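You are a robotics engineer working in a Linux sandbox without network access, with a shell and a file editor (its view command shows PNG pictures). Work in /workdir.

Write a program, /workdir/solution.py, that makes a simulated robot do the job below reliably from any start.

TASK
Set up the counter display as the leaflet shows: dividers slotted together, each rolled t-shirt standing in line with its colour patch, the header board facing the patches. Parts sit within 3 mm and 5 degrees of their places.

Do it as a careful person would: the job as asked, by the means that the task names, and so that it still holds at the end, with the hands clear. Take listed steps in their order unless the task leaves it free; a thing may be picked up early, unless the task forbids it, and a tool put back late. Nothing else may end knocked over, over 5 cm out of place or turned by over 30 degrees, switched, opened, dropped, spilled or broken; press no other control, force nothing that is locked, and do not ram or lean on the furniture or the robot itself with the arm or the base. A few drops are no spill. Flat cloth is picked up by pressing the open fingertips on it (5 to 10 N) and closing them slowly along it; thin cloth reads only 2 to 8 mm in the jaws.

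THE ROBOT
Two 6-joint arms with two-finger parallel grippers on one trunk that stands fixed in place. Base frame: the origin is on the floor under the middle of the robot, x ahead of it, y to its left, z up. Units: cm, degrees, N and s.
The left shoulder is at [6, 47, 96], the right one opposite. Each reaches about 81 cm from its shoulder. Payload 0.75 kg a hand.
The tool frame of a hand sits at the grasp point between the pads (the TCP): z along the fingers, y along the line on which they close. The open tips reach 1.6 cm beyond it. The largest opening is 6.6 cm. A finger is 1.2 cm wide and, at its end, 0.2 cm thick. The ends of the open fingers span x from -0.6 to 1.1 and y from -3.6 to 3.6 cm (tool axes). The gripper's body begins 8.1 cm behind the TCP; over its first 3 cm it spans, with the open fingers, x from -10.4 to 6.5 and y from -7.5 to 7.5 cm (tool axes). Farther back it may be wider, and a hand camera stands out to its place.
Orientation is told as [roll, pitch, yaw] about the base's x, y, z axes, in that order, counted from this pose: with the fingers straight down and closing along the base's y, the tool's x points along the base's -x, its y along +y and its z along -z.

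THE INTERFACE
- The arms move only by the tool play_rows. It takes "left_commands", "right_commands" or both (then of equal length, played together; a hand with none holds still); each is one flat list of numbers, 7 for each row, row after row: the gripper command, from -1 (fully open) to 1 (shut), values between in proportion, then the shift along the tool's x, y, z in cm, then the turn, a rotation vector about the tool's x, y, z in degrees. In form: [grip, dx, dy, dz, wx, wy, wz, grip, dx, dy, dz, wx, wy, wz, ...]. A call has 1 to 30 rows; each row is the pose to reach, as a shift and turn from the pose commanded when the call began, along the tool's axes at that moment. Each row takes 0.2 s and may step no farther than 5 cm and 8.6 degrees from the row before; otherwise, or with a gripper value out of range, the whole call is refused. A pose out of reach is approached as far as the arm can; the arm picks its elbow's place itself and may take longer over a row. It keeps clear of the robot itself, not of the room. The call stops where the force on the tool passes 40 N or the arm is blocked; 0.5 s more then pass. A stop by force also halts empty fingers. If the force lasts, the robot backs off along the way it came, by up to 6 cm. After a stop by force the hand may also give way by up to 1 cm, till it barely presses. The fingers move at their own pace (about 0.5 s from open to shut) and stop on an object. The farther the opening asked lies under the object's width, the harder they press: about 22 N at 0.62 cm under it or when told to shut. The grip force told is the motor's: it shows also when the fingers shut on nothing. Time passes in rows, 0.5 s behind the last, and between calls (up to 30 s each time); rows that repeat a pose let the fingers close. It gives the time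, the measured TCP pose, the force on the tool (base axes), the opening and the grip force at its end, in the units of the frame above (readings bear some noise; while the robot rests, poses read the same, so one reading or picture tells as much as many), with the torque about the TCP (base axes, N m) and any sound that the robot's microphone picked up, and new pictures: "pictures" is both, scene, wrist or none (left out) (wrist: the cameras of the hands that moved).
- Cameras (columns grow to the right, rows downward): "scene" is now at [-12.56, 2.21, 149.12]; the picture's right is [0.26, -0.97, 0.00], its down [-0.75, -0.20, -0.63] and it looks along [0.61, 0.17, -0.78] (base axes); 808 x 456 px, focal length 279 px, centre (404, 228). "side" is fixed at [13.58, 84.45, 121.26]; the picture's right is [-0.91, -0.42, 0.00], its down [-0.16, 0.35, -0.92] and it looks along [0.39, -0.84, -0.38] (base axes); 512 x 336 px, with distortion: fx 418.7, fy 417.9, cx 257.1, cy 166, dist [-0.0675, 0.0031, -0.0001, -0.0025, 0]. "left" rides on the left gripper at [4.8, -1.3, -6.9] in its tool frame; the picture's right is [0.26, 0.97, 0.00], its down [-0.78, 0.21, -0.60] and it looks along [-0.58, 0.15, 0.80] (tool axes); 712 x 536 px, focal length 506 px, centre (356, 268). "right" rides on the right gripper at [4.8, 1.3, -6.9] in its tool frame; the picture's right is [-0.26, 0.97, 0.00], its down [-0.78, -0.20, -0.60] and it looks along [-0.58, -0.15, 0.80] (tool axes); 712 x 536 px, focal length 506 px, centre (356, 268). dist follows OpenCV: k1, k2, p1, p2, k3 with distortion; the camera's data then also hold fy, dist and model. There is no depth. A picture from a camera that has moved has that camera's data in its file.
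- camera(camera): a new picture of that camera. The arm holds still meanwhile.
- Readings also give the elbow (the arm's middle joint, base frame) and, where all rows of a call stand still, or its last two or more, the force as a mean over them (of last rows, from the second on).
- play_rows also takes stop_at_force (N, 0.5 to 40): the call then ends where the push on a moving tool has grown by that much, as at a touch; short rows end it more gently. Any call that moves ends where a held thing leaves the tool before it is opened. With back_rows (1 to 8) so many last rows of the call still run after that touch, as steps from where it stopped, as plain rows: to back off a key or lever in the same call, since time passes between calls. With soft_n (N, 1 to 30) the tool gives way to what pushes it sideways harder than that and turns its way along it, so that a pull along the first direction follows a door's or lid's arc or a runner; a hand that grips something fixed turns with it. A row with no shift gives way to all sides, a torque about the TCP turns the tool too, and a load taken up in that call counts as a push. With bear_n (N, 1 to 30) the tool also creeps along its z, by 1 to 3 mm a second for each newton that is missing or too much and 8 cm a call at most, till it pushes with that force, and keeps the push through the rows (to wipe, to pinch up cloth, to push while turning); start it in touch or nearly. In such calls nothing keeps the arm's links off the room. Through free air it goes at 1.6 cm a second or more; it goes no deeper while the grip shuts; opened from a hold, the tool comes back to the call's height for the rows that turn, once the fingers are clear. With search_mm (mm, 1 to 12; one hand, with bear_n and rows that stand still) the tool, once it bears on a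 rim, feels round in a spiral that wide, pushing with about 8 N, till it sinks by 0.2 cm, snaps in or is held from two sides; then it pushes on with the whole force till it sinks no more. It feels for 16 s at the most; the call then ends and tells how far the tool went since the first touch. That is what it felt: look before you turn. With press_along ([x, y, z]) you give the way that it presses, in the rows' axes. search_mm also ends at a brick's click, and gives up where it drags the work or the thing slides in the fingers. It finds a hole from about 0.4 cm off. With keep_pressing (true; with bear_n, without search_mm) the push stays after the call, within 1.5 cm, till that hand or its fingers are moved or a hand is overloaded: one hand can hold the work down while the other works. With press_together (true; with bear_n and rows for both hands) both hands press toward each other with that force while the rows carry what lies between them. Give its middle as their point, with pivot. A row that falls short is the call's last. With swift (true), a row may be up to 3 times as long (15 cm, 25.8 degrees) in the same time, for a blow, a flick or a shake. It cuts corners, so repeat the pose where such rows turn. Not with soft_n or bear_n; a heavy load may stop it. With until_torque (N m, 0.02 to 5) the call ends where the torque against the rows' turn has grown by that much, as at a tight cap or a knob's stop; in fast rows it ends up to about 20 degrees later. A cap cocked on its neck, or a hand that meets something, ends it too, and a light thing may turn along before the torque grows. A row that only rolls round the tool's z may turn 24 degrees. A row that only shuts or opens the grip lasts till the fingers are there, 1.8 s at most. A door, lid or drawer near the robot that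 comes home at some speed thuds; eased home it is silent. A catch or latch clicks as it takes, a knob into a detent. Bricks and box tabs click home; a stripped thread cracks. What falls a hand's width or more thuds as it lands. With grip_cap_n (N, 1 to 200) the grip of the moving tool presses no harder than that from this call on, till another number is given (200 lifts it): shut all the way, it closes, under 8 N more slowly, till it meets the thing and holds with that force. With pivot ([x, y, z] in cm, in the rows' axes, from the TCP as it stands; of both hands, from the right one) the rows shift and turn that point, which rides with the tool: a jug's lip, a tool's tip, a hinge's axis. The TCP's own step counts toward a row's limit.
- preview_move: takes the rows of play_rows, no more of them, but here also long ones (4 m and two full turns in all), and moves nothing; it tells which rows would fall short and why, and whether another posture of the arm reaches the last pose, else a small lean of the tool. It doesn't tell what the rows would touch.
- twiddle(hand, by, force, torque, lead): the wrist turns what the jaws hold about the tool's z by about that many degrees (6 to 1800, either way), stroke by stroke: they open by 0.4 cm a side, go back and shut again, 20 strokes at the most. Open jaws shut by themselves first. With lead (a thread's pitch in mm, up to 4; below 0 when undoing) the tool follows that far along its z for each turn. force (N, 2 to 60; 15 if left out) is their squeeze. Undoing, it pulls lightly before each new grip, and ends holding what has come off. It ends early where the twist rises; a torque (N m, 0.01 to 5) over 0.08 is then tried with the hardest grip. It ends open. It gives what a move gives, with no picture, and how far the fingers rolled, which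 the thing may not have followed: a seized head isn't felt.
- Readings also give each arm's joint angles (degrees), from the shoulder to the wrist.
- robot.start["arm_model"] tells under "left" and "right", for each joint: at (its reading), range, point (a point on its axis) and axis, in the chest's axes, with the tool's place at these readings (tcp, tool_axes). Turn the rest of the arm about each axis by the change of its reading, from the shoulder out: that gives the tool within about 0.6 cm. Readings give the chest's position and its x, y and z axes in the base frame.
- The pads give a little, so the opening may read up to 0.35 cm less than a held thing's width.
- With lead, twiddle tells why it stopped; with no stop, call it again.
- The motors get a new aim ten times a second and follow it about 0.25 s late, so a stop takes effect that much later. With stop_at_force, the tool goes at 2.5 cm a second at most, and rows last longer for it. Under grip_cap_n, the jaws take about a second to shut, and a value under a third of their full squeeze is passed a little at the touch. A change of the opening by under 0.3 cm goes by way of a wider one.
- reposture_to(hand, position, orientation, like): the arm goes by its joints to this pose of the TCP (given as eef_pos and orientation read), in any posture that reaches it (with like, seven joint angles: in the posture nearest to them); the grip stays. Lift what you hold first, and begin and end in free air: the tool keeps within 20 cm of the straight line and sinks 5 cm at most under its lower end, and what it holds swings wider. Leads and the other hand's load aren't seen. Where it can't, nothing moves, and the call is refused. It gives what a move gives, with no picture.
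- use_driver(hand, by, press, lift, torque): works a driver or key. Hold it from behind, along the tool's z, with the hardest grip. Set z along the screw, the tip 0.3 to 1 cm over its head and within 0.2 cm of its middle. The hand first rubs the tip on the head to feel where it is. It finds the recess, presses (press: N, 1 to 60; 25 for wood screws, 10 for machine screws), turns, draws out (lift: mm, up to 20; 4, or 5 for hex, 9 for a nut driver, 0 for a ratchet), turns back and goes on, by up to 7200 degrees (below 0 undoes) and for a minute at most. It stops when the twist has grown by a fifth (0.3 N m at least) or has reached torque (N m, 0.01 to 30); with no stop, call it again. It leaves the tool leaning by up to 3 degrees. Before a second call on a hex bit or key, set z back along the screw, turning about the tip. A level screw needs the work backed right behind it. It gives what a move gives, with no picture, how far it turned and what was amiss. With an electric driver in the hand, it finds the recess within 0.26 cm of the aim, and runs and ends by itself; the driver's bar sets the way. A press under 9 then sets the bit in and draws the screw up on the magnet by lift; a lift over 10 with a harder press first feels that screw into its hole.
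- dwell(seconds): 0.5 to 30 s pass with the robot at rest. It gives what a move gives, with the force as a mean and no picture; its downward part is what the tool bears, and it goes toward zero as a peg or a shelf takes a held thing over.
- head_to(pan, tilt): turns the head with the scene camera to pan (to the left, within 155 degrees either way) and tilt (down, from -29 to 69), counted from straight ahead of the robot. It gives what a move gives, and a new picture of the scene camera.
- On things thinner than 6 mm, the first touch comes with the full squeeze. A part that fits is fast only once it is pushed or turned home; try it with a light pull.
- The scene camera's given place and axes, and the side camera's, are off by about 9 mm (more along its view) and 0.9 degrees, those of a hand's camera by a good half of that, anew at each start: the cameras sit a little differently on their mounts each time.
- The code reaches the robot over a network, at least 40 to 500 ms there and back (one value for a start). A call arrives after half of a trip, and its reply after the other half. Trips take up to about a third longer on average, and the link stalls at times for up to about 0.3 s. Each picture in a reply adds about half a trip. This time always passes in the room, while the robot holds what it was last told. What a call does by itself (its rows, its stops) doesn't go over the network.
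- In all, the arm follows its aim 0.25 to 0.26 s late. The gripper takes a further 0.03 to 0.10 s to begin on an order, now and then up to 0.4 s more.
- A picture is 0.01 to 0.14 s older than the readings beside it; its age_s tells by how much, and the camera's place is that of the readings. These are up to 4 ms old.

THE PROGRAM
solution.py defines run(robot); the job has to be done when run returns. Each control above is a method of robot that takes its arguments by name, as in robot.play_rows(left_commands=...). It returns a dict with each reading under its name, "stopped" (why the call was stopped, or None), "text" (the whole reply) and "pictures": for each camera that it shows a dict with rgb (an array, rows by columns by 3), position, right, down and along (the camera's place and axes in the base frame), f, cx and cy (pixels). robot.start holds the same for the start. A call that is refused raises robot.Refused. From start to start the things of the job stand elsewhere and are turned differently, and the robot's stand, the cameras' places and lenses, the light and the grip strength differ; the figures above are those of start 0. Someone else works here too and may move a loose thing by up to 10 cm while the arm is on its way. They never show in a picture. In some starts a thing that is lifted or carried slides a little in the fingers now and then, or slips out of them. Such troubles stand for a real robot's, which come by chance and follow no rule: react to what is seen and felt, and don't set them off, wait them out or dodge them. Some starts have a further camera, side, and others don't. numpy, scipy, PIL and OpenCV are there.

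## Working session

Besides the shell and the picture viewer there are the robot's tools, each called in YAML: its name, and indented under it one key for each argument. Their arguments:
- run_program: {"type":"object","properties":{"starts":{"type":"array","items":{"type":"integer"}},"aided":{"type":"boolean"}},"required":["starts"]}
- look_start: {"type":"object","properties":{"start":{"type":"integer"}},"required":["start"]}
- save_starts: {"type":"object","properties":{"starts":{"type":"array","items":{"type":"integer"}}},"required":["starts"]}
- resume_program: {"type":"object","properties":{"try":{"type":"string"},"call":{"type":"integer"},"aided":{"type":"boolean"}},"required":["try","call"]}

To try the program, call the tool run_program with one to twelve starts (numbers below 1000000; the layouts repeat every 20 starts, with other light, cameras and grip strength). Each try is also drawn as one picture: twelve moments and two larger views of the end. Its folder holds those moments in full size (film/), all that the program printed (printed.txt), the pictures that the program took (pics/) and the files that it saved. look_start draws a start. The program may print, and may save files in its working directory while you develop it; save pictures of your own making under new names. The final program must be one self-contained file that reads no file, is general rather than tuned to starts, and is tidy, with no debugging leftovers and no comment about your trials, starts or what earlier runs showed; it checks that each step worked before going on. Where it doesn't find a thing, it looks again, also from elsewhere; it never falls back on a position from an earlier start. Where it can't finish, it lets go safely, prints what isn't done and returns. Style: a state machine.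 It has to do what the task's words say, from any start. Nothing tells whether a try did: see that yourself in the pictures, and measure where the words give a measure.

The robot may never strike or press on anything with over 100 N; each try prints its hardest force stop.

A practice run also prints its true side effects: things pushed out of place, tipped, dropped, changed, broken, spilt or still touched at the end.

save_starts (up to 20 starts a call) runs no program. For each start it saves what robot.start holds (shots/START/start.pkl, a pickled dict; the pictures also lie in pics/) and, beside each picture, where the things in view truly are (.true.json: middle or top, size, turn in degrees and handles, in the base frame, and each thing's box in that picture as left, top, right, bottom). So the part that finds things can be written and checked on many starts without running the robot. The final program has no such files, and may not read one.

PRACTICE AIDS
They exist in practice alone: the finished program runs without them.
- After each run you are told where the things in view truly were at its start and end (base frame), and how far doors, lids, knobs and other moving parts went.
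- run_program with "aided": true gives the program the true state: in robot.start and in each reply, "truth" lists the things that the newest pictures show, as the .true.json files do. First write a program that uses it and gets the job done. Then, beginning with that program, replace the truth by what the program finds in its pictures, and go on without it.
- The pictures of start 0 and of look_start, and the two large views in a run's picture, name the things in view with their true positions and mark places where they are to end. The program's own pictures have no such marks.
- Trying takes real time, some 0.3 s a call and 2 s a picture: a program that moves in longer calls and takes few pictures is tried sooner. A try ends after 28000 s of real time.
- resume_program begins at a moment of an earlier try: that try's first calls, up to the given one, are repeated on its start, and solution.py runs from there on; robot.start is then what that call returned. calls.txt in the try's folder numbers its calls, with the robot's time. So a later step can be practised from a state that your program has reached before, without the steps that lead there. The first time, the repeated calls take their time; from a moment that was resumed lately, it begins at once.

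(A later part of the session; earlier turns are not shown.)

```bash
cd /workdir; cat src/b_arm.py
```

```text
# ---------------------------------------------------------------- what is uncertain

class Frame:
    """An uncertain pose; corrections are small steps along its own axes."""

    def __init__(self, T=np.eye(4)):
        self.T = T

    def correct(self, d):
        self.T = self.T @ step(d)


class Offsets:
    """By how much an arm's joints truly stand off their readings."""

    def __init__(self):
        self.angles = np.zeros(6)

    def correct(self, d):
        self.angles = self.angles + d


class Belief:
    """One covariance over all uncertain items, six numbers each."""

    def __init__(self):
        self.items, self.P = [], np.zeros((0, 0))

    def reset(self, item, covariance):
        if item not in self.items:
            item.columns = slice(len(self.P), len(self.P) + 6)
            self.items.append(item)
            self.P = np.pad(self.P, (0, 6))
        self.P[item.columns] = self.P[:, item.columns] = 0
        self.widen(item, covariance)

    def widen(self, item, covariance):
        self.P[item.columns, item.columns] += covariance

    def correct(self, d):
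        for item in self.items:
            item.correct(d[item.columns])

    def snapshot(self):
        return self.P.copy(), [dict(vars(item)) for item in self.items]

    def restore(self, snapshot):
        self.P = snapshot[0].copy()
        for item, values in zip(self.items, snapshot[1]):
            vars(item).update(values)

    def motion(self, item, effect):
        """Spreads an item's 6 x 6 effect over the columns of all items."""
        full = np.zeros((6, len(self.P)))
        full[:, item.columns] = effect
        return full


# ---------------------------------------------------------------- arms

JOINTS = [0, 1, 3, 4, 5, 6]
FINGERS_DOWN = np.diag([-1.0, 1.0, -1.0])
WRIST = np.array([0, 0, -20.0])
REACH = 60.4  # from the shoulder to the wrist
# For each joint: the range in which it is used, and the narrower one that is preferred.
USED = np.radians([(-165, 165), (-90, 69), (20, 160), (-85, 85), (22, 120), (-170, 170)])
LIKED = np.radians([(-150, 150), (-70, 65), (52, 140), (-55, 55), (42, 105), (-150, 150)])


def leaning(yaw, tilt, roll=0):
    """A tool rotation whose fingers lean by tilt towards the bearing yaw (degrees)."""
    return turn(Z, yaw) @ turn(Y, -tilt) @ turn(X, roll) @ pose(rotation=FINGERS_DOWN)


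def jacobian(tool, axes, points):
    return np.vstack([np.cross(axes, tool[:3, 3] - points).T, axes.T])


def camera_pose(picture):
    axes = np.c_[picture['right'], picture['down'], picture['along']]
    return pose(picture['position'], Rotation.from_matrix(axes).as_matrix())


class Arm:
    """Kinematics and calibration of one arm.  q are the joint angles as they are read."""

    def __init__(self, name, start):
        model, chest = start['arm_model'][name], np.array(start['chest position'])
        self.name, self.side = name, 1 if name == 'left' else -1
        self.zero = np.radians(model['at'])[JOINTS]
        self.limits = np.radians(model['range'])[JOINTS]
        self.axes = np.array(model['axis'])[JOINTS]
        self.axes /= norm(self.axes)[:, None]
        self.points = np.array(model['point'])[JOINTS] + chest
        self.flange = pose(model['tcp'] + chest, Rotation.from_matrix(np.transpose(model['tool_axes'])).as_matrix())
        self.shoulder = self.points[1]
        self.body, self.forearm = wrist_shape(self.side), forearm_shape()
        self.base, self.offsets, self.jitter = Frame(pose(self.shoulder)), Offsets(), Frame()
        self.mount = Frame(inv(self.told_pose(start)) @ camera_pose(start['pictures'][name]))
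        self.read(start)

    def doubt(self, belief, shift):
        belief.reset(self.base, spread(shift, [0.6, 0.6, 2]))
        belief.reset(self.offsets, np.diag(np.radians([1.5, 1, 1, 3, 3, 3]) ** 2))
        belief.reset(self.mount, spread([0.5, 0.5, 1.1], 0.5))
        belief.reset(self.jitter, spread(0, 0))

    def told_pose(self, reply):
        rotation = Rotation.from_euler('xyz', reply[self.name + '_orientation'], degrees=True).as_matrix()
        return pose(reply[self.name + '_eef_pos'], rotation @ FINGERS_DOWN)

    def read(self, reply):
        """Takes the joint angles that agree best with both the rounded angles and the told pose."""
        q = np.radians(reply[self.name + '_joint angles'])[JOINTS]
        at, axes, points = self.chain(q)
        weights = np.repeat([0.04, 1.0], 3)
        J = weights[:, None] * jacobian(at, axes, points)
        self.q = q + np.linalg.solve(J.T @ J + np.eye(6), J.T @ (weights * gap(self.told_pose(reply), at)))
        self.width = reply[self.name + '_width']

    def chain(self, q):
        """The tool pose of the flawless arm, and its joints' axes and points."""
        T, axes, points = np.eye(4), np.zeros((6, 3)), np.zeros((6, 3))
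        for j in range(6):
            axes[j], points[j] = T[:3, :3] @ self.axes[j], apply(T, self.points[j])
            R = rotate(axes[j] * (q[j] - self.zero[j]))
            T = pose(points[j] - R @ points[j], R) @ T
        return T @ self.flange, axes, points

    def solve(self, T, q):
        """Joint angles near q that bring the flawless arm to T."""
        for _ in range(40):
            at, axes, points = self.chain(q)
            miss = gap(T, at)
            if np.abs(miss).max() < 1e-4:
                break
            change = np.linalg.lstsq(jacobian(at, axes, points), miss, rcond=1e-6)[0]
            q = np.clip(q + change / max(1, np.abs(change).max() / 0.3), *self.limits.T)
        return q

    def stand(self):
        return self.base.T @ pose(-self.shoulder)

    def tool(self, q=None):
        """Where the tool truly is at the readings q."""
        q = self.q if q is None else q
        return self.stand() @ self.chain(q + self.offsets.angles)[0] @ self.jitter.T

    def angles(self, T, q):
        """The readings near q at which the tool truly is at T."""
        return self.solve(inv(self.stand()) @ T, q + self.offsets.angles) - self.offsets.angles

    def hull(self, T):
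        """The open fingers, the hand and the forearm, each with its pose, when the tool is at T."""
        _, axes, points = self.chain(self.angles(T, self.zero) + self.offsets.angles)
        elbow = self.stand() @ pose(points[2], np.c_[axes[3], axes[2], np.cross(axes[3], axes[2])])
        return [(finger_shape(OPEN), T), (self.body, T), (self.forearm, elbow)]

    def stretch(self, T):
        """How far the wrist is from the shoulder with the tool at T."""
        return norm(apply(T, WRIST) - self.base.T[:3, 3])

    def strain(self, T):
        """A cost that grows as the joints leave their preferred ranges for T; infinite if they can't go there."""
        q = self.angles(T, self.zero)
        excess = ((q[:, None] - LIKED) / (USED - LIKED)).max(1).clip(0)
        return 4 * excess @ excess if excess.max() < 1 and norm(gap(T, self.tool(q))) < 0.01 else np.inf

    def motion(self, belief, q):
        """How the true tool moves with each correction of the belief."""
        _, axes, points = self.chain(q + self.offsets.angles)
        joints = adjoint(self.stand()) @ np.vstack([np.cross(points, axes).T, axes.T])
        return (belief.motion(self.base, adjoint(self.base.T)) + belief.motion(self.offsets, joints)
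                + belief.motion(self.jitter, adjoint(self.tool(q))))
```

```bash
cd /workdir; cat src/g_job.py
```

```text
# ---------------------------------------------------------------- the job

# Viewpoints: how far beyond the tray and to the arm's own side of it the hand looks, swing, tilt, roll, distance.
REST_VIEW, DISTANT_VIEW = (0, 0, 0, 25, 0, 43), (0, 0, 0, 25, 0, 58)
TRAY_VIEWS = [REST_VIEW, (0, 0, -28, 2, 0, 30), (0, 0, 25, 18, 10, 30),
              (0, 10, -45, 20, -10, 36), (0, 13, 15, -5, 0, 40)]
SUPPLY_VIEWS = [(-4, 28, -40, 5, 0, 38), (-6, 28, 5, -8, 0, 42), (-4, 28, 35, 12, 0, 38)]
FURTHER_VIEWS = [(-14, 20, 0, -5, 0, 40), (-14, 4, -20, 5, 0, 40), (-6, 40, 20, 0, 0, 42), (6, 26, 0, 10, 0, 42)]

PATIENCE = 5  # setbacks at one place before the job is given up
NUDGED = spread([0.08, 0.08, 0], [0, 0, 0.25])
# The way down into the tray: height of the part's foot over its place, pace and sway.
ROLL_STAGES = [(ENTRY - 1.2, 0.4, 0), (-0.1, 0.6, 0)]
BOARD_STAGES = [(ENTRY - 0.9, 0.075, 0.17), (ENTRY - 2.4, 0.15, 0.12), (1.5, 0.18, 0.12), (-0.05, 0.18, 0.12)]


class Job:
    """Each state is a method that does one step, checks it, and returns the next state.

    find_tray -> survey -> choose -> reach -> grasp -> carry -> align -> insert -> seat -> release -> choose ...
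    After each of the leaflet's steps comes inspect, and at the end finish -> report.
    A step that fails leads to recover, search or put_back.
    """

    def __init__(self, robot):
        self.robot = robot
        self.arms = [Arm(name, robot.start) for name in ('left', 'right')]
        self.drivers = {arm: Driver(robot, arm, self.arms) for arm in self.arms}
        self.world, self.tray = World(self.arms), Thing('tray', np.eye(4))
        self.world.add(self.tray, spread(2, [0, 0, 1.5]))
        self.first_belief = self.world.belief.snapshot()
        self.steps = leaflet()
        self.places = sum(self.steps, [])
        self.planner = Planner(self.world, self.tray)
        self.scout = Scout(self.world, self.planner, self.places)
        self.place = self.places[0]
        self.move = self.arm = self.driver = self.part = None

    def run(self, state=None):
        state = state or self.find_tray
        while state:
            try:
                state = state()
            except (Stopped, self.robot.Refused) as why:
                hopeless = state == self.finish or self.place.setbacks > PATIENCE + 2
                state = self.setback(why, self.report if hopeless else self.recover)

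    # ---- helpers

    def setback(self, why, state):
        print('%s: %s' % (self.place, why))
        trace('SETBACK', self.place, why)
        self.place.setbacks += 1
        return state

    def exhausted(self):
        return self.place.setbacks > PATIENCE

    def other(self, arm):
        return next(a for a in self.arms if a is not arm)

    def load(self, arm):
        return next((t for t in self.world.things if t.holder is arm), None)

    def holds(self):
        """Whether the jaws are as far apart as the part is thick."""
        width = thickness(self.part.kind)
        return -0.2 - width / 15 < self.arm.width - width < 0.3

    def fits(self, part, place, tolerance=None):
        """Whether a part is in a place.  A margin is kept, which shrinks with each setback."""
        if (part.kind, part.column) != (place.kind, place.column):
            return False
        distance, angle = misfit(part, self.tray.T @ place.T)
        return max(distance / 0.3, angle / 5) < (tolerance or 0.75 + 0.1 * place.setbacks)

    def empty(self, places, tolerance=None):
        return [place for place in places if not any(self.fits(t, place, tolerance) for t in self.world.things)]

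    def target(self):
        return self.tray.T @ self.place.aim() @ self.spin if self.into_tray else self.move.target

    def over_target(self, height):
        return raised(self.target(), height) @ inv(self.part.T)

    def lag(self, height):
        """By how much the higher end of the held part stands above this height over its target."""
        miss = gap(self.part.pose(), raised(self.target(), height))
        return miss[2] + norm(miss[3:5]) * self.part.shape.length / 2

    def way(self, arm, goal):
        self.drivers[arm].anchor()
        return self.planner.way(arm, goal, max(arm.width, self.drivers[arm].opening), self.load(arm))

    def travel(self, arm, goal, *onward, picture=False):
        """Brings a hand to a goal.  The other arm draws back if it is near the way there, or the poses onward."""
        way, other = self.way(arm, goal), self.other(arm)
        if self.planner.crowds(arm, [*way, *onward], other, 5):
            self.stand_by(other, DISTANT_VIEW)
            if self.planner.crowds(arm, [*way, *onward], other, 2):
                raise Stopped('the other arm is in the way')
        return self.drivers[arm].move(*way, picture=picture)

    def viewpoint(self, arm, ahead, aside, *view):
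        return self.planner.viewpoint(arm, self.tray.T[:3, 3] + [ahead, arm.side * aside, 6], *view)

    def look_from(self, arm, view):
        return self.travel(arm, self.viewpoint(arm, *view), picture=True)

    def rest(self, arm):
        """Takes an arm out of the way, to where its camera overlooks the tray."""
        goal = self.viewpoint(arm, *REST_VIEW)
        if way_length(arm.tool(), goal) > 3:
            self.travel(arm, goal)
        if self.drivers[arm].opening < OPEN and not self.load(arm):
            self.drivers[arm].grip(OPEN)

    def stand_by(self, arm, view):
        """Takes the idle arm to a view of the tray, if the working one leaves room for that."""
        goal = self.viewpoint(arm, *view)
        if way_length(arm.tool(), goal) > 3:
            way = self.way(arm, goal)
            if not self.planner.crowds(arm, way, self.other(arm), 2.5):
                self.drivers[arm].move(*way)

    def tour(self, viewpoints, enough=0.45):
        """Looks with each free hand, follows the tray, and forgets the parts that aren't where they were.

        enough is the support that a part outside the tray needs to be kept."""
        world, views = self.world, []
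        for arm in self.arms:
            self.rest(arm)
        for arm in [a for a in self.arms if not self.load(a)]:
            for viewpoint in viewpoints:
                views.append(self.look_from(arm, viewpoint))
                world.belief.widen(self.tray, NUDGED)
                if not shows(world.absorb(views[-1], world.things), self.tray) and viewpoint in TRAY_VIEWS:
                    if self.scout.locate_tray(views[-1:], [self.planner.floor()], spread([0.5, 0.5, 0], [0, 0, 2])):
                        world.belief.reset(self.tray, 6 * NUDGED)
                        world.absorb(views[-1], [self.tray])
            self.rest(arm)
        for part in [t for t in world.things if not t.holder and any(t.kind == step[0].kind for step in self.steps)]:
            share, count = world.support(views, part)
            trace('check', part.kind, part.pose()[:3, 3], share, count)
            if share < (0.45 if part.tray else enough) and count > 100:
                world.things.remove(part)
        return views

    def watch(self, *slides):
        """The free hand looks for the held part, allowing for larger and larger slides in the fingers.

        Returns whether both the part and the tray are seen."""
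        world, part = self.world, self.part
        view, before = self.drivers[self.other(self.arm)].look(), world.belief.snapshot()
        about_pads = adjoint(inv(part.T) @ pose(PADS))
        for slide in slides:
            doubt = about_pads @ spread([0.2 * slide, 0.02, 0.2 * slide], [0.3, 2 * slide, 0.3]) @ about_pads.T
            if part.kind == 't-shirt':
                doubt[5] = doubt[:, 5] = 0
            world.belief.widen(part, doubt)
            world.belief.widen(self.tray, NUDGED)
            seen = world.absorb(view, [self.tray, part])
            if shows(seen, self.tray) and shows(seen, part):
                return True
            world.belief.restore(before)
            if seen.get(part, (0, 0))[1] < 60:
                break
        return False

    def let_go(self):
        """Opens the fingers a little and draws them back.  Returns the hand's view from there."""
        part, driver = self.part, self.driver
        part.put(part.pose(), tray=self.tray if self.planner.over_tray(part.pose()) else None)
        self.world.belief.reset(part, spread(0.15, [1, 1, 0 if part.kind == 't-shirt' else 1]))
        driver.grip(release_width(part.kind))
        driver.move(self.planner.withdrawn(self.arm, self.arm.tool(), 3.5), pace=0.8)
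        driver.opening = approach_width(part.kind)
        return driver.move(self.planner.withdrawn(self.arm, self.arm.tool(), 5.5), picture=True)

    # ---- states: finding the things

    def find_tray(self):
        """Finds the tray roughly with the head's camera."""
        if self.exhausted():
            return self.report
        self.world.belief.restore(self.first_belief)
        del self.world.things[1:]
        for pan in (0, 25, -25):
            view = View(self.robot.head_to(pan=pan, tilt=50)['pictures']['scene'], None, self.arms)
            if self.scout.locate_tray([view], (70, 76, 82), spread([2, 0.8, 2.5], [0, 0, 2])):
                return self.survey
        for arm in self.arms:
            self.drivers[arm].move(pose(5 * arm.side * Y) @ arm.tool())
        return self.setback('the tray is not in sight', self.find_tray)

    def survey(self):
        """Calibrates each arm on the tray and finds the parts."""
        world, views, supply = self.world, [], []
        for arm in self.arms:
            self.rest(arm)
        for arm in self.arms:
            views += [self.look_from(arm, viewpoint) for viewpoint in TRAY_VIEWS]
            if world.calibrate(views[-len(TRAY_VIEWS):], self.tray) < 0.6:
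                self.rest(arm)
                return self.setback('the %s hand does not make out the tray' % arm.name, self.find_tray)
            for viewpoint in SUPPLY_VIEWS:
                views.append(self.look_from(arm, viewpoint))
                world.absorb(views[-1], [self.tray], enough=0.68)
            supply += views[-len(SUPPLY_VIEWS):]
            self.rest(arm)
        self.scout.learn_colours(views)
        self.scout.detect(supply, upsets=False)
        world.belief.reset(self.tray, spread(0, 0))
        for arm in self.arms:
            arm.doubt(world.belief, 2.0)
        world.refine(views)
        self.planner.mark_ground()
        return self.search if self.scout.missing() else self.choose

    def search(self):
        """Looks the whole counter over for what is missing or has been moved."""
        if not self.exhausted():
            self.scout.detect(self.tour(TRAY_VIEWS[:3] + SUPPLY_VIEWS + FURTHER_VIEWS, enough=0.68), upsets=True)
        return self.carry if self.part and self.part.holder else self.choose

    # ---- states: moving one part

    def choose(self):
        """Picks the next place, and the part, arm and grip for it.  What sits wrongly in the tray comes first."""
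        if self.exhausted():
            return self.finish
        step = self.steps[0]
        empty = self.empty(step)
        if not empty:
            return self.inspect
        loose = [t for t in self.world.things if t.kind == step[0].kind and not any(self.fits(t, p) for p in step)]
        for part in [t for t in loose if t.tray][:1]:
            self.place = min((p for p in empty if p.column == part.column), key=lambda p: norm(gap(p.T, part.T)[:3]))
            self.setback('it is %.2f cm and %.1f degrees off' % misfit(part, self.tray.T @ self.place.T), None)
            loose, empty = [part], [self.place]
        for place in empty:
            parts = [t for t in loose if t.column == place.column]
            move = self.planner.cheapest([t for t in parts if not lies(t.kind, t.pose())], self.tray.T @ place.aim())
            self.into_tray = move is not None
            if not move and parts and place.kind == 't-shirt':
                move = self.planner.relay(parts)
            if move:
                self.place, self.move, self.part, self.arm = place, move, move.part, move.arm
                self.driver = self.drivers[move.arm]
                self.spin = inv(self.tray.T @ place.aim()) @ move.target
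                self.grip = inv(self.part.pose()) @ move.source @ move.grip
                return self.reach
        self.place = empty[0]
        return self.setback('no part is found that can be brought there', self.search)

    def reach(self):
        """Brings the hand near the part, and checks that the part and those around it are still there."""
        part = self.part
        self.rest(self.other(self.arm))
        self.driver.opening = approach_width(part.kind)
        goal = part.pose() @ self.grip
        lifted = raised(goal, self.planner.clear_lift(part, part.pose()))
        view = self.travel(self.arm, self.planner.withdrawn(self.arm, goal, 8), goal, lifted, picture=True)
        self.world.belief.widen(part, 0.2 * standing(part.kind))
        seen = self.world.absorb(view, [part])
        if not shows(seen, part) or any(share < 0.25 and count > 60 for t, (share, count) in seen.items() if not t.tray):
            return self.setback('a part is not where it was', self.search)
        return self.grasp

    def grasp(self):
        """Pinches the part and lifts it clear of its neighbours."""
        part, driver = self.part, self.driver
        goal = part.pose() @ self.grip
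        self.move.source = goal @ inv(self.move.grip)
        lift = self.planner.clear_lift(part, self.move.source)
        driver.move(goal, pace=1.2)
        if not driver.settle(goal, 0.22 if part.kind == 't-shirt' else 0.15):
            return self.setback('the hand does not get to the part', self.recover)
        driver.grip(0)
        if not self.holds():
            return self.setback('the fingers have missed the part', self.recover)
        part.put(self.move.source, holder=self.arm)
        part.T = pose(-Y * apply(part.T, inv(part.T)[:3, 3] * Z)[1]) @ part.T
        self.world.belief.reset(part, spread(0.05, [0.6, 0.6, 0 if part.kind == 't-shirt' else 0.6]))
        driver.move(raised(goal, lift), pace=1.2)
        return self.carry

    def carry(self):
        if not self.holds():
            return self.setback('the part has slipped out', self.recover)
        if self.exhausted():
            return self.put_back
        if not self.planner.allows(self.arm, self.part, self.target()):
            return self.setback('this grip no longer suits the place', self.put_back)
        self.hover = self.planner.clear_lift(self.part, self.target())
        self.travel(self.arm, self.over_target(self.hover), self.over_target(0))
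        return self.align

    def align(self):
        """Measures how the part sits in the fingers, and brings it just over its opening."""
        if not self.holds():
            return self.carry
        self.stand_by(self.other(self.arm), REST_VIEW)
        if not self.watch(2, 6, 12) and self.into_tray:
            return self.setback('the part is not seen over the tray', self.search)
        self.world.absorb(self.driver.look(), [self.tray, self.part])
        if not self.planner.allows(self.arm, self.part, self.target()):
            return self.carry
        goal = self.over_target(ENTRY * self.into_tray + 0.6)
        self.driver.move(goal, pace=0.8)
        if self.into_tray and not self.driver.settle(goal, 0.18 if self.part.kind == 't-shirt' else 0.1):
            self.driver.move(self.over_target(self.hover), pace=0.8)
            return self.setback('the part does not get over its place', self.carry)
        return self.insert

    def insert(self):
        """Lowers the part in stages, and backs out if it catches."""
        stages = ROLL_STAGES if self.part.kind == 't-shirt' else BOARD_STAGES
        for height, pace, sway in stages if self.into_tray else [(-0.1, 0.3, 0)]:
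            self.driver.move(self.over_target(height), pace=pace, sway=sway)
            if not self.holds():
                return self.carry
            seen = self.watch(1, 5)
            lag = self.lag(height)
            trace('down', height, seen, 'lag', lag, 'part', _dg(gap(self.part.pose(), raised(self.target(), height))), 'tray', self.tray.T[:3, 3], bearing(self.tray.T[:3, 0]), 'w', self.arm.width)
            if lag > 0.7:
                self.driver.move(self.over_target(height + lag), self.over_target(self.hover), pace=0.3, sway=0.12)
                self.place.catches += 1
                return self.setback('the part catches on its way in', self.carry)
        return self.seat if self.into_tray else self.release

    def seat(self):
        """Pushes a board home, or sets a roll down anew till it is in the middle of its cell."""
        shift = np.zeros(3)
        for tolerance in (0.12, 0.13, 0.15, 0.18):
            miss = gap(self.part.pose(), self.target())[:3] * [1, 1, 0]
            trace('seat', miss, self.lag(0))
            if self.part.kind == 't-shirt' and norm(miss) > tolerance:
                shift -= 0.4 * miss
                self.driver.move(*[pose(shift) @ self.over_target(height) for height in (1.2, -0.1)], pace=0.5)
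            elif self.part.kind != 't-shirt' and self.lag(0) > 0.1 + tolerance:
                self.driver.move(self.over_target(-0.3), pace=0.05, sway=0.1)
                self.watch(1)
        return self.release

    def release(self):
        """Lets go, and measures with both hands' cameras where the part has ended up."""
        world, part = self.world, self.part
        views = [self.let_go(), self.drivers[self.other(self.arm)].look()]
        world.belief.widen(self.tray, NUDGED)
        seen = [shows(world.absorb(view, [self.tray, part]), part) for view in views[::-1]]
        trace('placed', part.kind, seen, misfit(part, self.target()), _dg(gap(part.pose(), self.target())))
        return self.choose if any(seen) else self.setback('the part is not seen where it was set down', self.search)

    def inspect(self):
        """Measures the parts of one of the leaflet's steps again, since each may have nudged the others."""
        step = self.steps[0]
        for part in self.world.things:
            if part.kind == step[0].kind:
                self.world.belief.widen(part, spread(0.08, [0.4, 0.4, 0 if part.kind == 't-shirt' else 0.4]))
        self.tour(TRAY_VIEWS[:3])
        trace('inspected', [min(misfit(t, self.tray.T @ p.T) for t in self.world.things) for p in step])
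        if not self.empty(step):
            self.steps.pop(0)
        return self.choose if self.steps else self.finish

    # ---- states: when something has gone wrong, and the end

    def recover(self):
        """Gets the hand clear after a stop or a miss, and goes on with the part if it still has it."""
        if self.planner.ground is None:
            return self.find_tray
        part, arm = self.part, self.arm
        if part and part.holder and self.holds():
            self.driver.move(raised(arm.tool(), self.planner.clear_lift(part, part.pose())), pace=0.5)
            return self.carry
        if part and part.holder:
            self.lose(part)
        if part and arm.tool()[2, 3] < self.planner.floor() + 20:
            self.driver.grip(approach_width(part.kind))
            self.driver.move(self.planner.withdrawn(arm, arm.tool(), 8), pace=1.0)
        return self.search

    def lose(self, part):
        """A board dropped on its way into the tray is looked for along that way; anything else, all over."""
        if part.kind != 't-shirt' and norm(gap(part.pose(), self.target())[:2]) < 1.5:
            part.put(self.target(), tray=self.tray)
            self.world.belief.reset(part, spread([0.1, 0.2, 1.5], [3, 1, 0.5]))
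        else:
            part.put(part.pose())
            self.world.things.remove(part)

    def put_back(self):
        """Sets the held part down where it came from."""
        part, source = self.part, self.move.source
        over = raised(source, self.planner.clear_lift(part, source)) @ inv(part.T)
        self.travel(self.arm, over)
        self.driver.settle(over, 0.1)
        self.driver.move(source @ inv(part.T), pace=0.2, sway=0.1)
        self.let_go()
        return self.choose

    def finish(self):
        for arm in self.arms:
            self.rest(arm)
        return self.report

    def report(self):
        for place in self.empty(self.places, tolerance=1):
            print('Not done:', place)
        return None


def run(robot):
    Job(robot).run()
```

```bash
cd /workdir; cat src/c_vision.py
```

```text
# ---------------------------------------------------------------- pictures

class View:
    """A picture, with the state of the arms when it was taken."""
    BINS = 12

    def __init__(self, picture, arm, arms):
        self.arm, self.told = arm, camera_pose(picture)
        self.q = {a: a.q for a in arms}
        self.widths = {a: round(max(a.width, 0), 1) for a in arms}
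        self.rgb, self.f = np.ascontiguousarray(picture['rgb']), picture['f']
        self.centre = np.array([picture['cx'], picture['cy']]) - 0.5
        self.size = np.array(self.rgb.shape[1::-1])
        self.maps = None

    def smooth(self, blur=0.7):
        return cv2.GaussianBlur(self.rgb.astype(np.float32), (0, 0), blur)

    def camera(self):
        return self.arm.tool(self.q[self.arm]) @ self.arm.mount.T if self.arm else self.told

    def pixels(self, local):
        return local[..., :2] / np.maximum(local[..., 2:], 0.1) * self.f + self.centre

    def inside(self, pixels):
        return ((pixels > 4) & (pixels < self.size - 5)).all(-1)

    def on_plane(self, pixels, height):
        """Where the rays of these pixels meet a level plane; far away if they don't."""
        camera = self.camera()
        rays = np.c_[(pixels - self.centre) / self.f, np.ones(len(pixels))] @ camera[:3, :3].T
        return camera[:3, 3] + rays * ((height - camera[2, 3]) / np.minimum(rays[:, 2:], -1e-3))

    def slopes(self, T, points, directions):
        """Pixels and normals of edges of a thing at T, and how its motion shifts them across."""
        camera = self.camera()
        M = inv(camera) @ T
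        local = apply(M, points)
        pixels = self.pixels(local)
        along = self.pixels(apply(M, points + 0.01 * directions)) - pixels
        normals = along[:, ::-1] * [-1, 1] / (norm(along)[:, None] + 1e-12)
        depth = local[:, 2]
        pull = np.c_[normals, -(normals * local[:, :2]).sum(1) / depth] * (self.f / depth)[:, None] @ camera[:3, :3].T
        return pixels, normals, np.c_[pull, np.cross(apply(T, points), pull)]

    def bins(self, normals):
        return np.round(np.arctan2(normals[..., 1], normals[..., 0]) * self.BINS / np.pi).astype(int) % self.BINS

    def edge_distance(self, pixels, normals):
        """Pixels to the nearest edge of the picture that runs the same way."""
        if self.maps is None:
            soft = self.smooth(0.86)
            dx, dy = cv2.Sobel(soft, cv2.CV_32F, 1, 0), cv2.Sobel(soft, cv2.CV_32F, 0, 1)
            best = (dx * dx + dy * dy).argmax(2)[..., None]
            dx, dy = (np.take_along_axis(d, best, 2)[..., 0].astype(np.int16) for d in (dx, dy))
            edges = cv2.Canny(dx, dy, 20, 40, L2gradient=True) > 0
            angles = np.arctan2(dy, dx) * self.BINS / np.pi
            self.maps = np.zeros((self.BINS, *edges.shape), np.uint8)
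            for b in range(self.BINS):
                alike = edges & (np.abs((angles - b + self.BINS / 2) % self.BINS - self.BINS / 2) < 1.1)
                self.maps[b] = np.minimum(10 * cv2.distanceTransform((~alike).astype(np.uint8), cv2.DIST_L2, 3) + 0.5, 255)
        at = np.clip(np.round(pixels), 0, self.size - 1).astype(int)
        return self.maps[self.bins(normals), at[..., 1], at[..., 0]] * np.float32(0.1)

    def crossings(self, pixels, normals, radius):
        """Offsets and strengths of the five clearest edges along each normal."""
        offsets = np.arange(-radius - 2, radius + 3.0)
        lines = pixels[:, None] + offsets[:, None] * normals[:, None]
        profile, smooth = 0, self.smooth()
        for aside in range(-2, 3):
            at = (lines + aside * (normals[:, ::-1] * [1, -1])[:, None]).astype(np.float32)
            profile += cv2.remap(smooth, at, None, cv2.INTER_CUBIC, borderMode=cv2.BORDER_REPLICATE) / 5
        slope = norm(profile[:, 2:] - profile[:, :-2]) / 2
        a, b, c = slope[:, :-2], slope[:, 1:-1], slope[:, 2:]
        peaks = np.where((b > a) & (b >= c), b, 0)
        places = offsets[2:-2] + np.clip(0.5 * (a - c) / np.minimum(a - 2 * b + c, -1e-6), -0.5, 0.5)
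        order = np.argsort(-peaks, axis=1)[:, :5]
        peaks = np.take_along_axis(peaks, order, 1)
        return np.take_along_axis(places, order, 1), peaks ** 2 / (peaks ** 2 + 36)

    def segments(self):
        """The picture's straight lines, as pairs of pixels."""
        large = cv2.resize(self.rgb.max(2), None, fx=2, fy=2, interpolation=cv2.INTER_CUBIC)
        lines = cv2.createLineSegmentDetector().detect(large)[0]
        return np.zeros((0, 2, 2)) if lines is None else lines.reshape(-1, 2, 2) / 2 - 0.25

    def tints(self, points):
        """Colours at these points, as two log ratios that don't depend on brightness."""
        at = np.round(self.pixels(apply(inv(self.camera()), points))).astype(int)
        red, green, blue = np.log(self.smooth()[at[:, 1], at[:, 0]] + 4).T
        return np.c_[red - (green + blue) / 2, (green - blue) * 0.87]


def match_edges(A, offsets, strengths, z, blurs):
    """Finds the correction z (unit prior) whose edge shifts A z best meet the crossings.

    Returns z and its information matrix."""
    start = z
    for blur in blurs:
        miss = offsets - (A @ (z - start))[:, None]
        odds = strengths * np.exp(-0.5 * (miss / blur) ** 2)
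        odds *= 0.25 / blur ** 2 / (odds.sum(1, keepdims=True) + 0.15)
        information = A.T @ (odds.sum(1)[:, None] * A) + np.eye(len(z))
        z = z + np.linalg.solve(information, A.T @ (odds * miss).sum(1) - z)
    return z, information


# ---------------------------------------------------------------- the things on the counter

ENOUGH = 0.55  # the share of its edges that have to be found for a thing to count as seen
JITTER = spread(0.05, 0.07)  # what the calibration of an arm leaves unexplained at each pose


class Thing(Frame):
    """The tray or a part.  T is its pose in the tool that holds it, in the tray it is in, or in the room."""

    def __init__(self, kind, T, holder=None):
        super().__init__(T)
        self.kind, self.shape = kind, SHAPES[kind]
        self.holder, self.tray, self.column = holder, None, None

    def pose(self, view=None):
        if self.holder:
            return self.holder.tool(view.q[self.holder] if view else None) @ self.T
        return self.tray.T @ self.T if self.tray else self.T

    def put(self, T, holder=None, tray=None):
        self.holder, self.tray = holder, tray
        self.T = np.eye(4)
        self.T = inv(self.pose()) @ T


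class World:
    """Keeps the things and the arms' calibration in step with the pictures."""

    def __init__(self, arms):
        self.arms, self.things, self.belief = arms, [], Belief()
        self.fingers = {arm: Thing('fingers', np.eye(4), arm) for arm in arms}
        self.random = np.random.default_rng(0)
        for arm in arms:
            arm.doubt(self.belief, 1.0)
            self.belief.reset(self.fingers[arm], spread(0, 0))

    def add(self, thing, covariance):
        if thing not in self.things:
            self.things.append(thing)
        self.belief.reset(thing, covariance)

    def shown(self, view, points, skip=None):
        """Which of these points the view shows; skip is a thing that hides nothing."""
        camera = view.camera()
        eye, local = camera[:3, 3], apply(inv(camera), points)
        shown = (local[:, 2] > 1) & view.inside(view.pixels(local))
        blockers = [(thing.shape, thing.pose(view), -0.01) for thing in self.things if thing is not skip]
        for arm in self.arms:
            tool = arm.tool(view.q[arm])
            if skip is not self.fingers[arm]:
                blockers.append((finger_shape(view.widths[arm]), tool, 0.08))
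            if arm is not view.arm:
                blockers.append((arm.body, tool, 0.2))
        sight = (points - eye) / norm(points - eye)[:, None]
        for shape, T, margin in blockers:
            corners = apply(T, shape.corners) - eye
            middle = corners.mean(0)
            near = shown & (norm(np.cross(sight, middle)) < norm(corners - middle).max() + 0.5)
            if near.any():
                back = inv(T)
                shown[near] = ~shape.hides(apply(back, eye), apply(back, points[near]), margin)
        return shown

    def outline(self, view, thing):
        """A thing's pose, and in its own frame the edge points and directions that the view shows."""
        T = thing.pose(view)
        eye = apply(inv(T), view.camera()[:3, 3])
        points, directions = thing.shape.outline(eye)
        keep = ~thing.shape.hides(eye, points)
        points, directions = points[keep], directions[keep]
        keep = self.shown(view, apply(T, points), thing)
        return T, points[keep], directions[keep]

    def in_view(self, view):
        return [thing for thing in self.things if len(self.outline(view, thing)[1]) >= 12]

    def support(self, views, thing):
        """The share of a thing's edge points that lie on edges of the pictures, and their number."""
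        misses = np.concatenate([view.edge_distance(*view.slopes(*self.outline(view, thing))[:2]) for view in views])
        return (misses < 1.5).sum() / max(len(misses), 1), len(misses)

    def rater(self, views, thing):
        """A function that rates small steps of a thing, and how its edges feel these steps."""
        seen, feel = [], np.zeros((6, 6))
        for view in views:
            T, points, directions = self.outline(view, thing)
            stride = len(points) // 130 + 1
            points, directions = points[::stride], directions[::stride]
            if len(points):
                _, normals, slopes = view.slopes(T, points, directions)
                seen.append((view, inv(view.camera()) @ T, points, normals, stride))
                J = slopes @ adjoint(T)
                feel += J.T @ J / len(J)

        def rate(steps, blur):
            turns, score = Rotation.from_rotvec(steps[:, 3:]).as_matrix(), np.zeros(len(steps))
            for view, M, points, normals, stride in seen:
                local = points @ (M[:3, :3] @ turns).transpose(0, 2, 1) + apply(M, steps[:, :3])[:, None]
                pixels = view.pixels(local)
                nearness = np.exp(-0.5 * (view.edge_distance(pixels, normals) / blur) ** 2)
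                score += stride * ((nearness - 0.4) * view.inside(pixels)).sum(1)
            return score
        return rate, feel / max(len(seen), 1)

    def search(self, views, thing, covariance):
        """The step of a thing, within this covariance, that suits the views best, and its score."""
        rate, feel = self.rater(views, thing)
        L = root(covariance)
        feel, unit = L.T @ feel @ L, np.eye(L.shape[1])
        draws = int(np.clip(40 * np.sqrt(np.linalg.det(feel / 25 + unit)), 300, 60000))
        z = self.random.normal(size=(draws, len(unit)))
        z[0] = 0
        for blur in (6, 5, 4, 3, 2, 1.4, 1):
            score = np.concatenate([rate(part @ L.T, blur) for part in np.array_split(z, len(z) // 1000 + 1)])
            score -= 0.5 * (z * z).sum(1)
            best = z[np.argsort(-score)[:int(np.sqrt(len(z)) / 4)]]
            near = root(np.linalg.inv(feel / (0.6 * blur) ** 2 + unit))
            z = np.repeat(best, 70, axis=0)
            z = np.vstack([best, z + self.random.normal(size=z.shape) @ near.T])
        return L @ best[0], score.max()

    def settle(self, views, thing, covariance):
        """Moves a guessed thing to where it suits the views best, and returns its score."""
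        found, score = self.search(views, thing, covariance)
        thing.correct(found)
        return score

    def drift(self, view, thing):
        """How a thing moves against the view's camera with each correction of the belief."""
        belief, arm = self.belief, view.arm
        motion = -arm.motion(belief, view.q[arm]) - belief.motion(arm.mount, adjoint(view.camera()))
        if thing.holder:
            motion += thing.holder.motion(belief, view.q[thing.holder])
        if thing.tray:
            motion += belief.motion(thing.tray, adjoint(thing.tray.T))
        return motion + belief.motion(thing, adjoint(thing.pose(view)))

    def lock_on(self, views, thing):
        """The correction that puts a thing where it matches the views best, if it may be pixels away."""
        drift = adjoint(inv(thing.pose(views[0]))) @ self.drift(views[0], thing)
        covariance = drift @ self.belief.P @ drift.T
        if np.trace(self.rater(views, thing)[1] @ covariance) < 2.5 ** 2:
            return np.zeros(len(self.belief.P))
        found, _ = self.search(views, thing, 1.7 * covariance)
        return self.belief.P @ drift.T @ np.linalg.pinv(covariance, 1e-9) @ found

    def edge_rows(self, view, things):
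        """Pixels, normals and dependence on the belief of these things' edge points."""
        rows = []
        for thing in things:
            pixels, normals, slopes = view.slopes(*self.outline(view, thing))
            rows.append((pixels, normals, slopes @ self.drift(view, thing)))
        return [np.concatenate(a) for a in zip(*rows)]

    def fit(self, view, things, first=()):
        belief = self.belief
        L = root(belief.P)
        z = np.zeros(L.shape[1])
        for thing in [t for t in first if t in things]:
            change = self.lock_on([view], thing)
            belief.correct(change)
            z += np.linalg.lstsq(L, change, rcond=None)[0]
        for radius, blurs in ((6, (2, 1.5, 1.2, 1)), (3, (1, 0.7, 0.7)), (3, (0.7, 0.7))):
            pixels, normals, J = self.edge_rows(view, things) if things else [[]] * 3
            if len(pixels) == 0:
                return
            better, information = match_edges(J @ L, *view.crossings(pixels, normals, radius), z, blurs)
            belief.correct(L @ (better - z))
            z = better
        belief.P = L @ np.linalg.solve(information, L.T)

    def absorb(self, view, first=(), enough=ENOUGH):
        """Corrects the belief by a view, locking on to the things in first beforehand.

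        Returns the support of each thing in view; one with too little has corrected nothing."""
        belief = self.belief
        for arm in self.arms:
            belief.reset(arm.jitter, JITTER)
        belief.widen(view.arm.offsets, np.eye(6) * np.radians(0.01) ** 2)
        things, seen = self.in_view(view), {}
        while things:
            before = belief.snapshot()
            self.fit(view, things, first)
            seen.update({thing: self.support([view], thing) for thing in things})
            if all(seen[thing][0] >= enough for thing in things):
                break
            belief.restore(before)
            things = [thing for thing in things if seen[thing][0] >= enough]
        for arm in self.arms:
            arm.jitter.T = np.eye(4)
        return seen

    def refine(self, views):
        """Fits the belief to all these views, taken with open fingers, at once; each has a jitter of its own."""
        belief = self.belief
        for arm in self.arms:
            belief.reset(arm.jitter, spread(0, 0))
        L = root(belief.P)
        z = np.zeros(L.shape[1])
        for _ in range(3):
            shared, own, crossings = [], [], []
            for view in views:
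                things = self.in_view(view) + [self.fingers[view.arm]]
                pixels, normals, J = (a[::2] for a in self.edge_rows(view, things))
                shared.append(J @ L)
                own.append(J[:, view.arm.jitter.columns] @ root(JITTER))
                crossings.append(view.crossings(pixels, normals, 6))
            A = np.hstack([np.vstack(shared), block_diag(*own)])
            better, information = match_edges(A, *map(np.vstack, zip(*crossings)), np.pad(z, (0, 6 * len(views))),
                                              (2, 1.5, 1.2, 1, 0.7, 0.7))
            belief.correct(L @ (better[:len(z)] - z))
            z = better[:len(z)]
        belief.P = L @ np.linalg.inv(information)[:len(z), :len(z)] @ L.T

    def best_of(self, attempts, views, thing):
        """Makes each attempt from the same belief, and keeps the one that suits a thing best."""
        start, results = self.belief.snapshot(), []
        for attempt in attempts:
            self.belief.restore(start)
            attempt()
            results.append((self.support(views, thing)[0], self.belief.snapshot()))
        support, best = max(results, key=lambda result: result[0])
        self.belief.restore(best)
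        trace('best of', thing.kind, [r[0] for r in results])
        return support

    def calibrate(self, views, tray):
        """Places a hand's camera by the fingers, then its arm by the tray.  Returns the lesser support."""
        fingers = self.fingers[views[0].arm]

        def by_fingers():
            self.belief.correct(self.lock_on(views, fingers))
            for view in views[:3]:
                self.fit(view, [fingers])

        def by_tray(first):
            for view in views[first:] + views[:first]:
                self.absorb(view, [tray], enough=0.65)
        return min(self.best_of([by_fingers] * 2, views, fingers),
                   self.best_of([partial(by_tray, first) for first in range(4)], views, tray))

    def straight_guesses(self, views, kind, floor, attitudes, allowed):
        """Boards or trays, with their foot at an allowed point, whose top runs along a line of a picture; best first.

        attitudes are the poses that the thing may have below such a line, if that runs along y over the origin."""
        shape, guesses = SHAPES[kind], []
        for view in views:
            segments = view.segments().reshape(-1, 2)
            for attitude in attitudes:
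                for a, b in view.on_plane(segments, floor + apply(attitude, shape.height * Z)[2]).reshape(-1, 2, 3):
                    spare = shape.length - norm(b - a)
                    if -2 < spare < shape.length - 4:
                        T = pose([*(a + b)[:2] / 2, floor]) @ turn(Z, wrap(2 * (bearing(b - a) - 90)) / 2) @ attitude
                        slides = np.outer(np.linspace(-1, 1, 61) * (spare / 2 + 1), np.eye(6)[1])
                        guesses += [self.guess([view], Thing(kind, T), slides)] if allowed(T[:3, 3]) else []
        return ranked(guesses)

    def round_guesses(self, views, poses):
        """Rolls within 2 cm of these poses where the views show something like one, best first."""
        shifts = np.array([(x, y, 0) for x, y in product(np.arange(-2, 2.1, 0.25), repeat=2)])
        return ranked([self.guess(views, Thing('t-shirt', T), np.c_[shifts @ T[:3, :3], 0 * shifts]) for T in poses])

    def guess(self, views, thing, steps):
        scores = self.rater(views, thing)[0](steps, 2)
        thing.correct(steps[scores.argmax()])
        return scores.max(), thing


def shows(seen, thing):
    """Whether what World.absorb has returned confirms a thing."""
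    return seen.get(thing, (0, 0))[0] >= ENOUGH


def ranked(scored):
    return [thing for score, thing in sorted(scored, key=lambda entry: -entry[0]) if score > 0]


COUNTER_X, COUNTER_Y = (26, 78), (-56, 56)


def on_counter(point):
    return COUNTER_X[0] < point[0] < COUNTER_X[1] and COUNTER_Y[0] < point[1] < COUNTER_Y[1]
```

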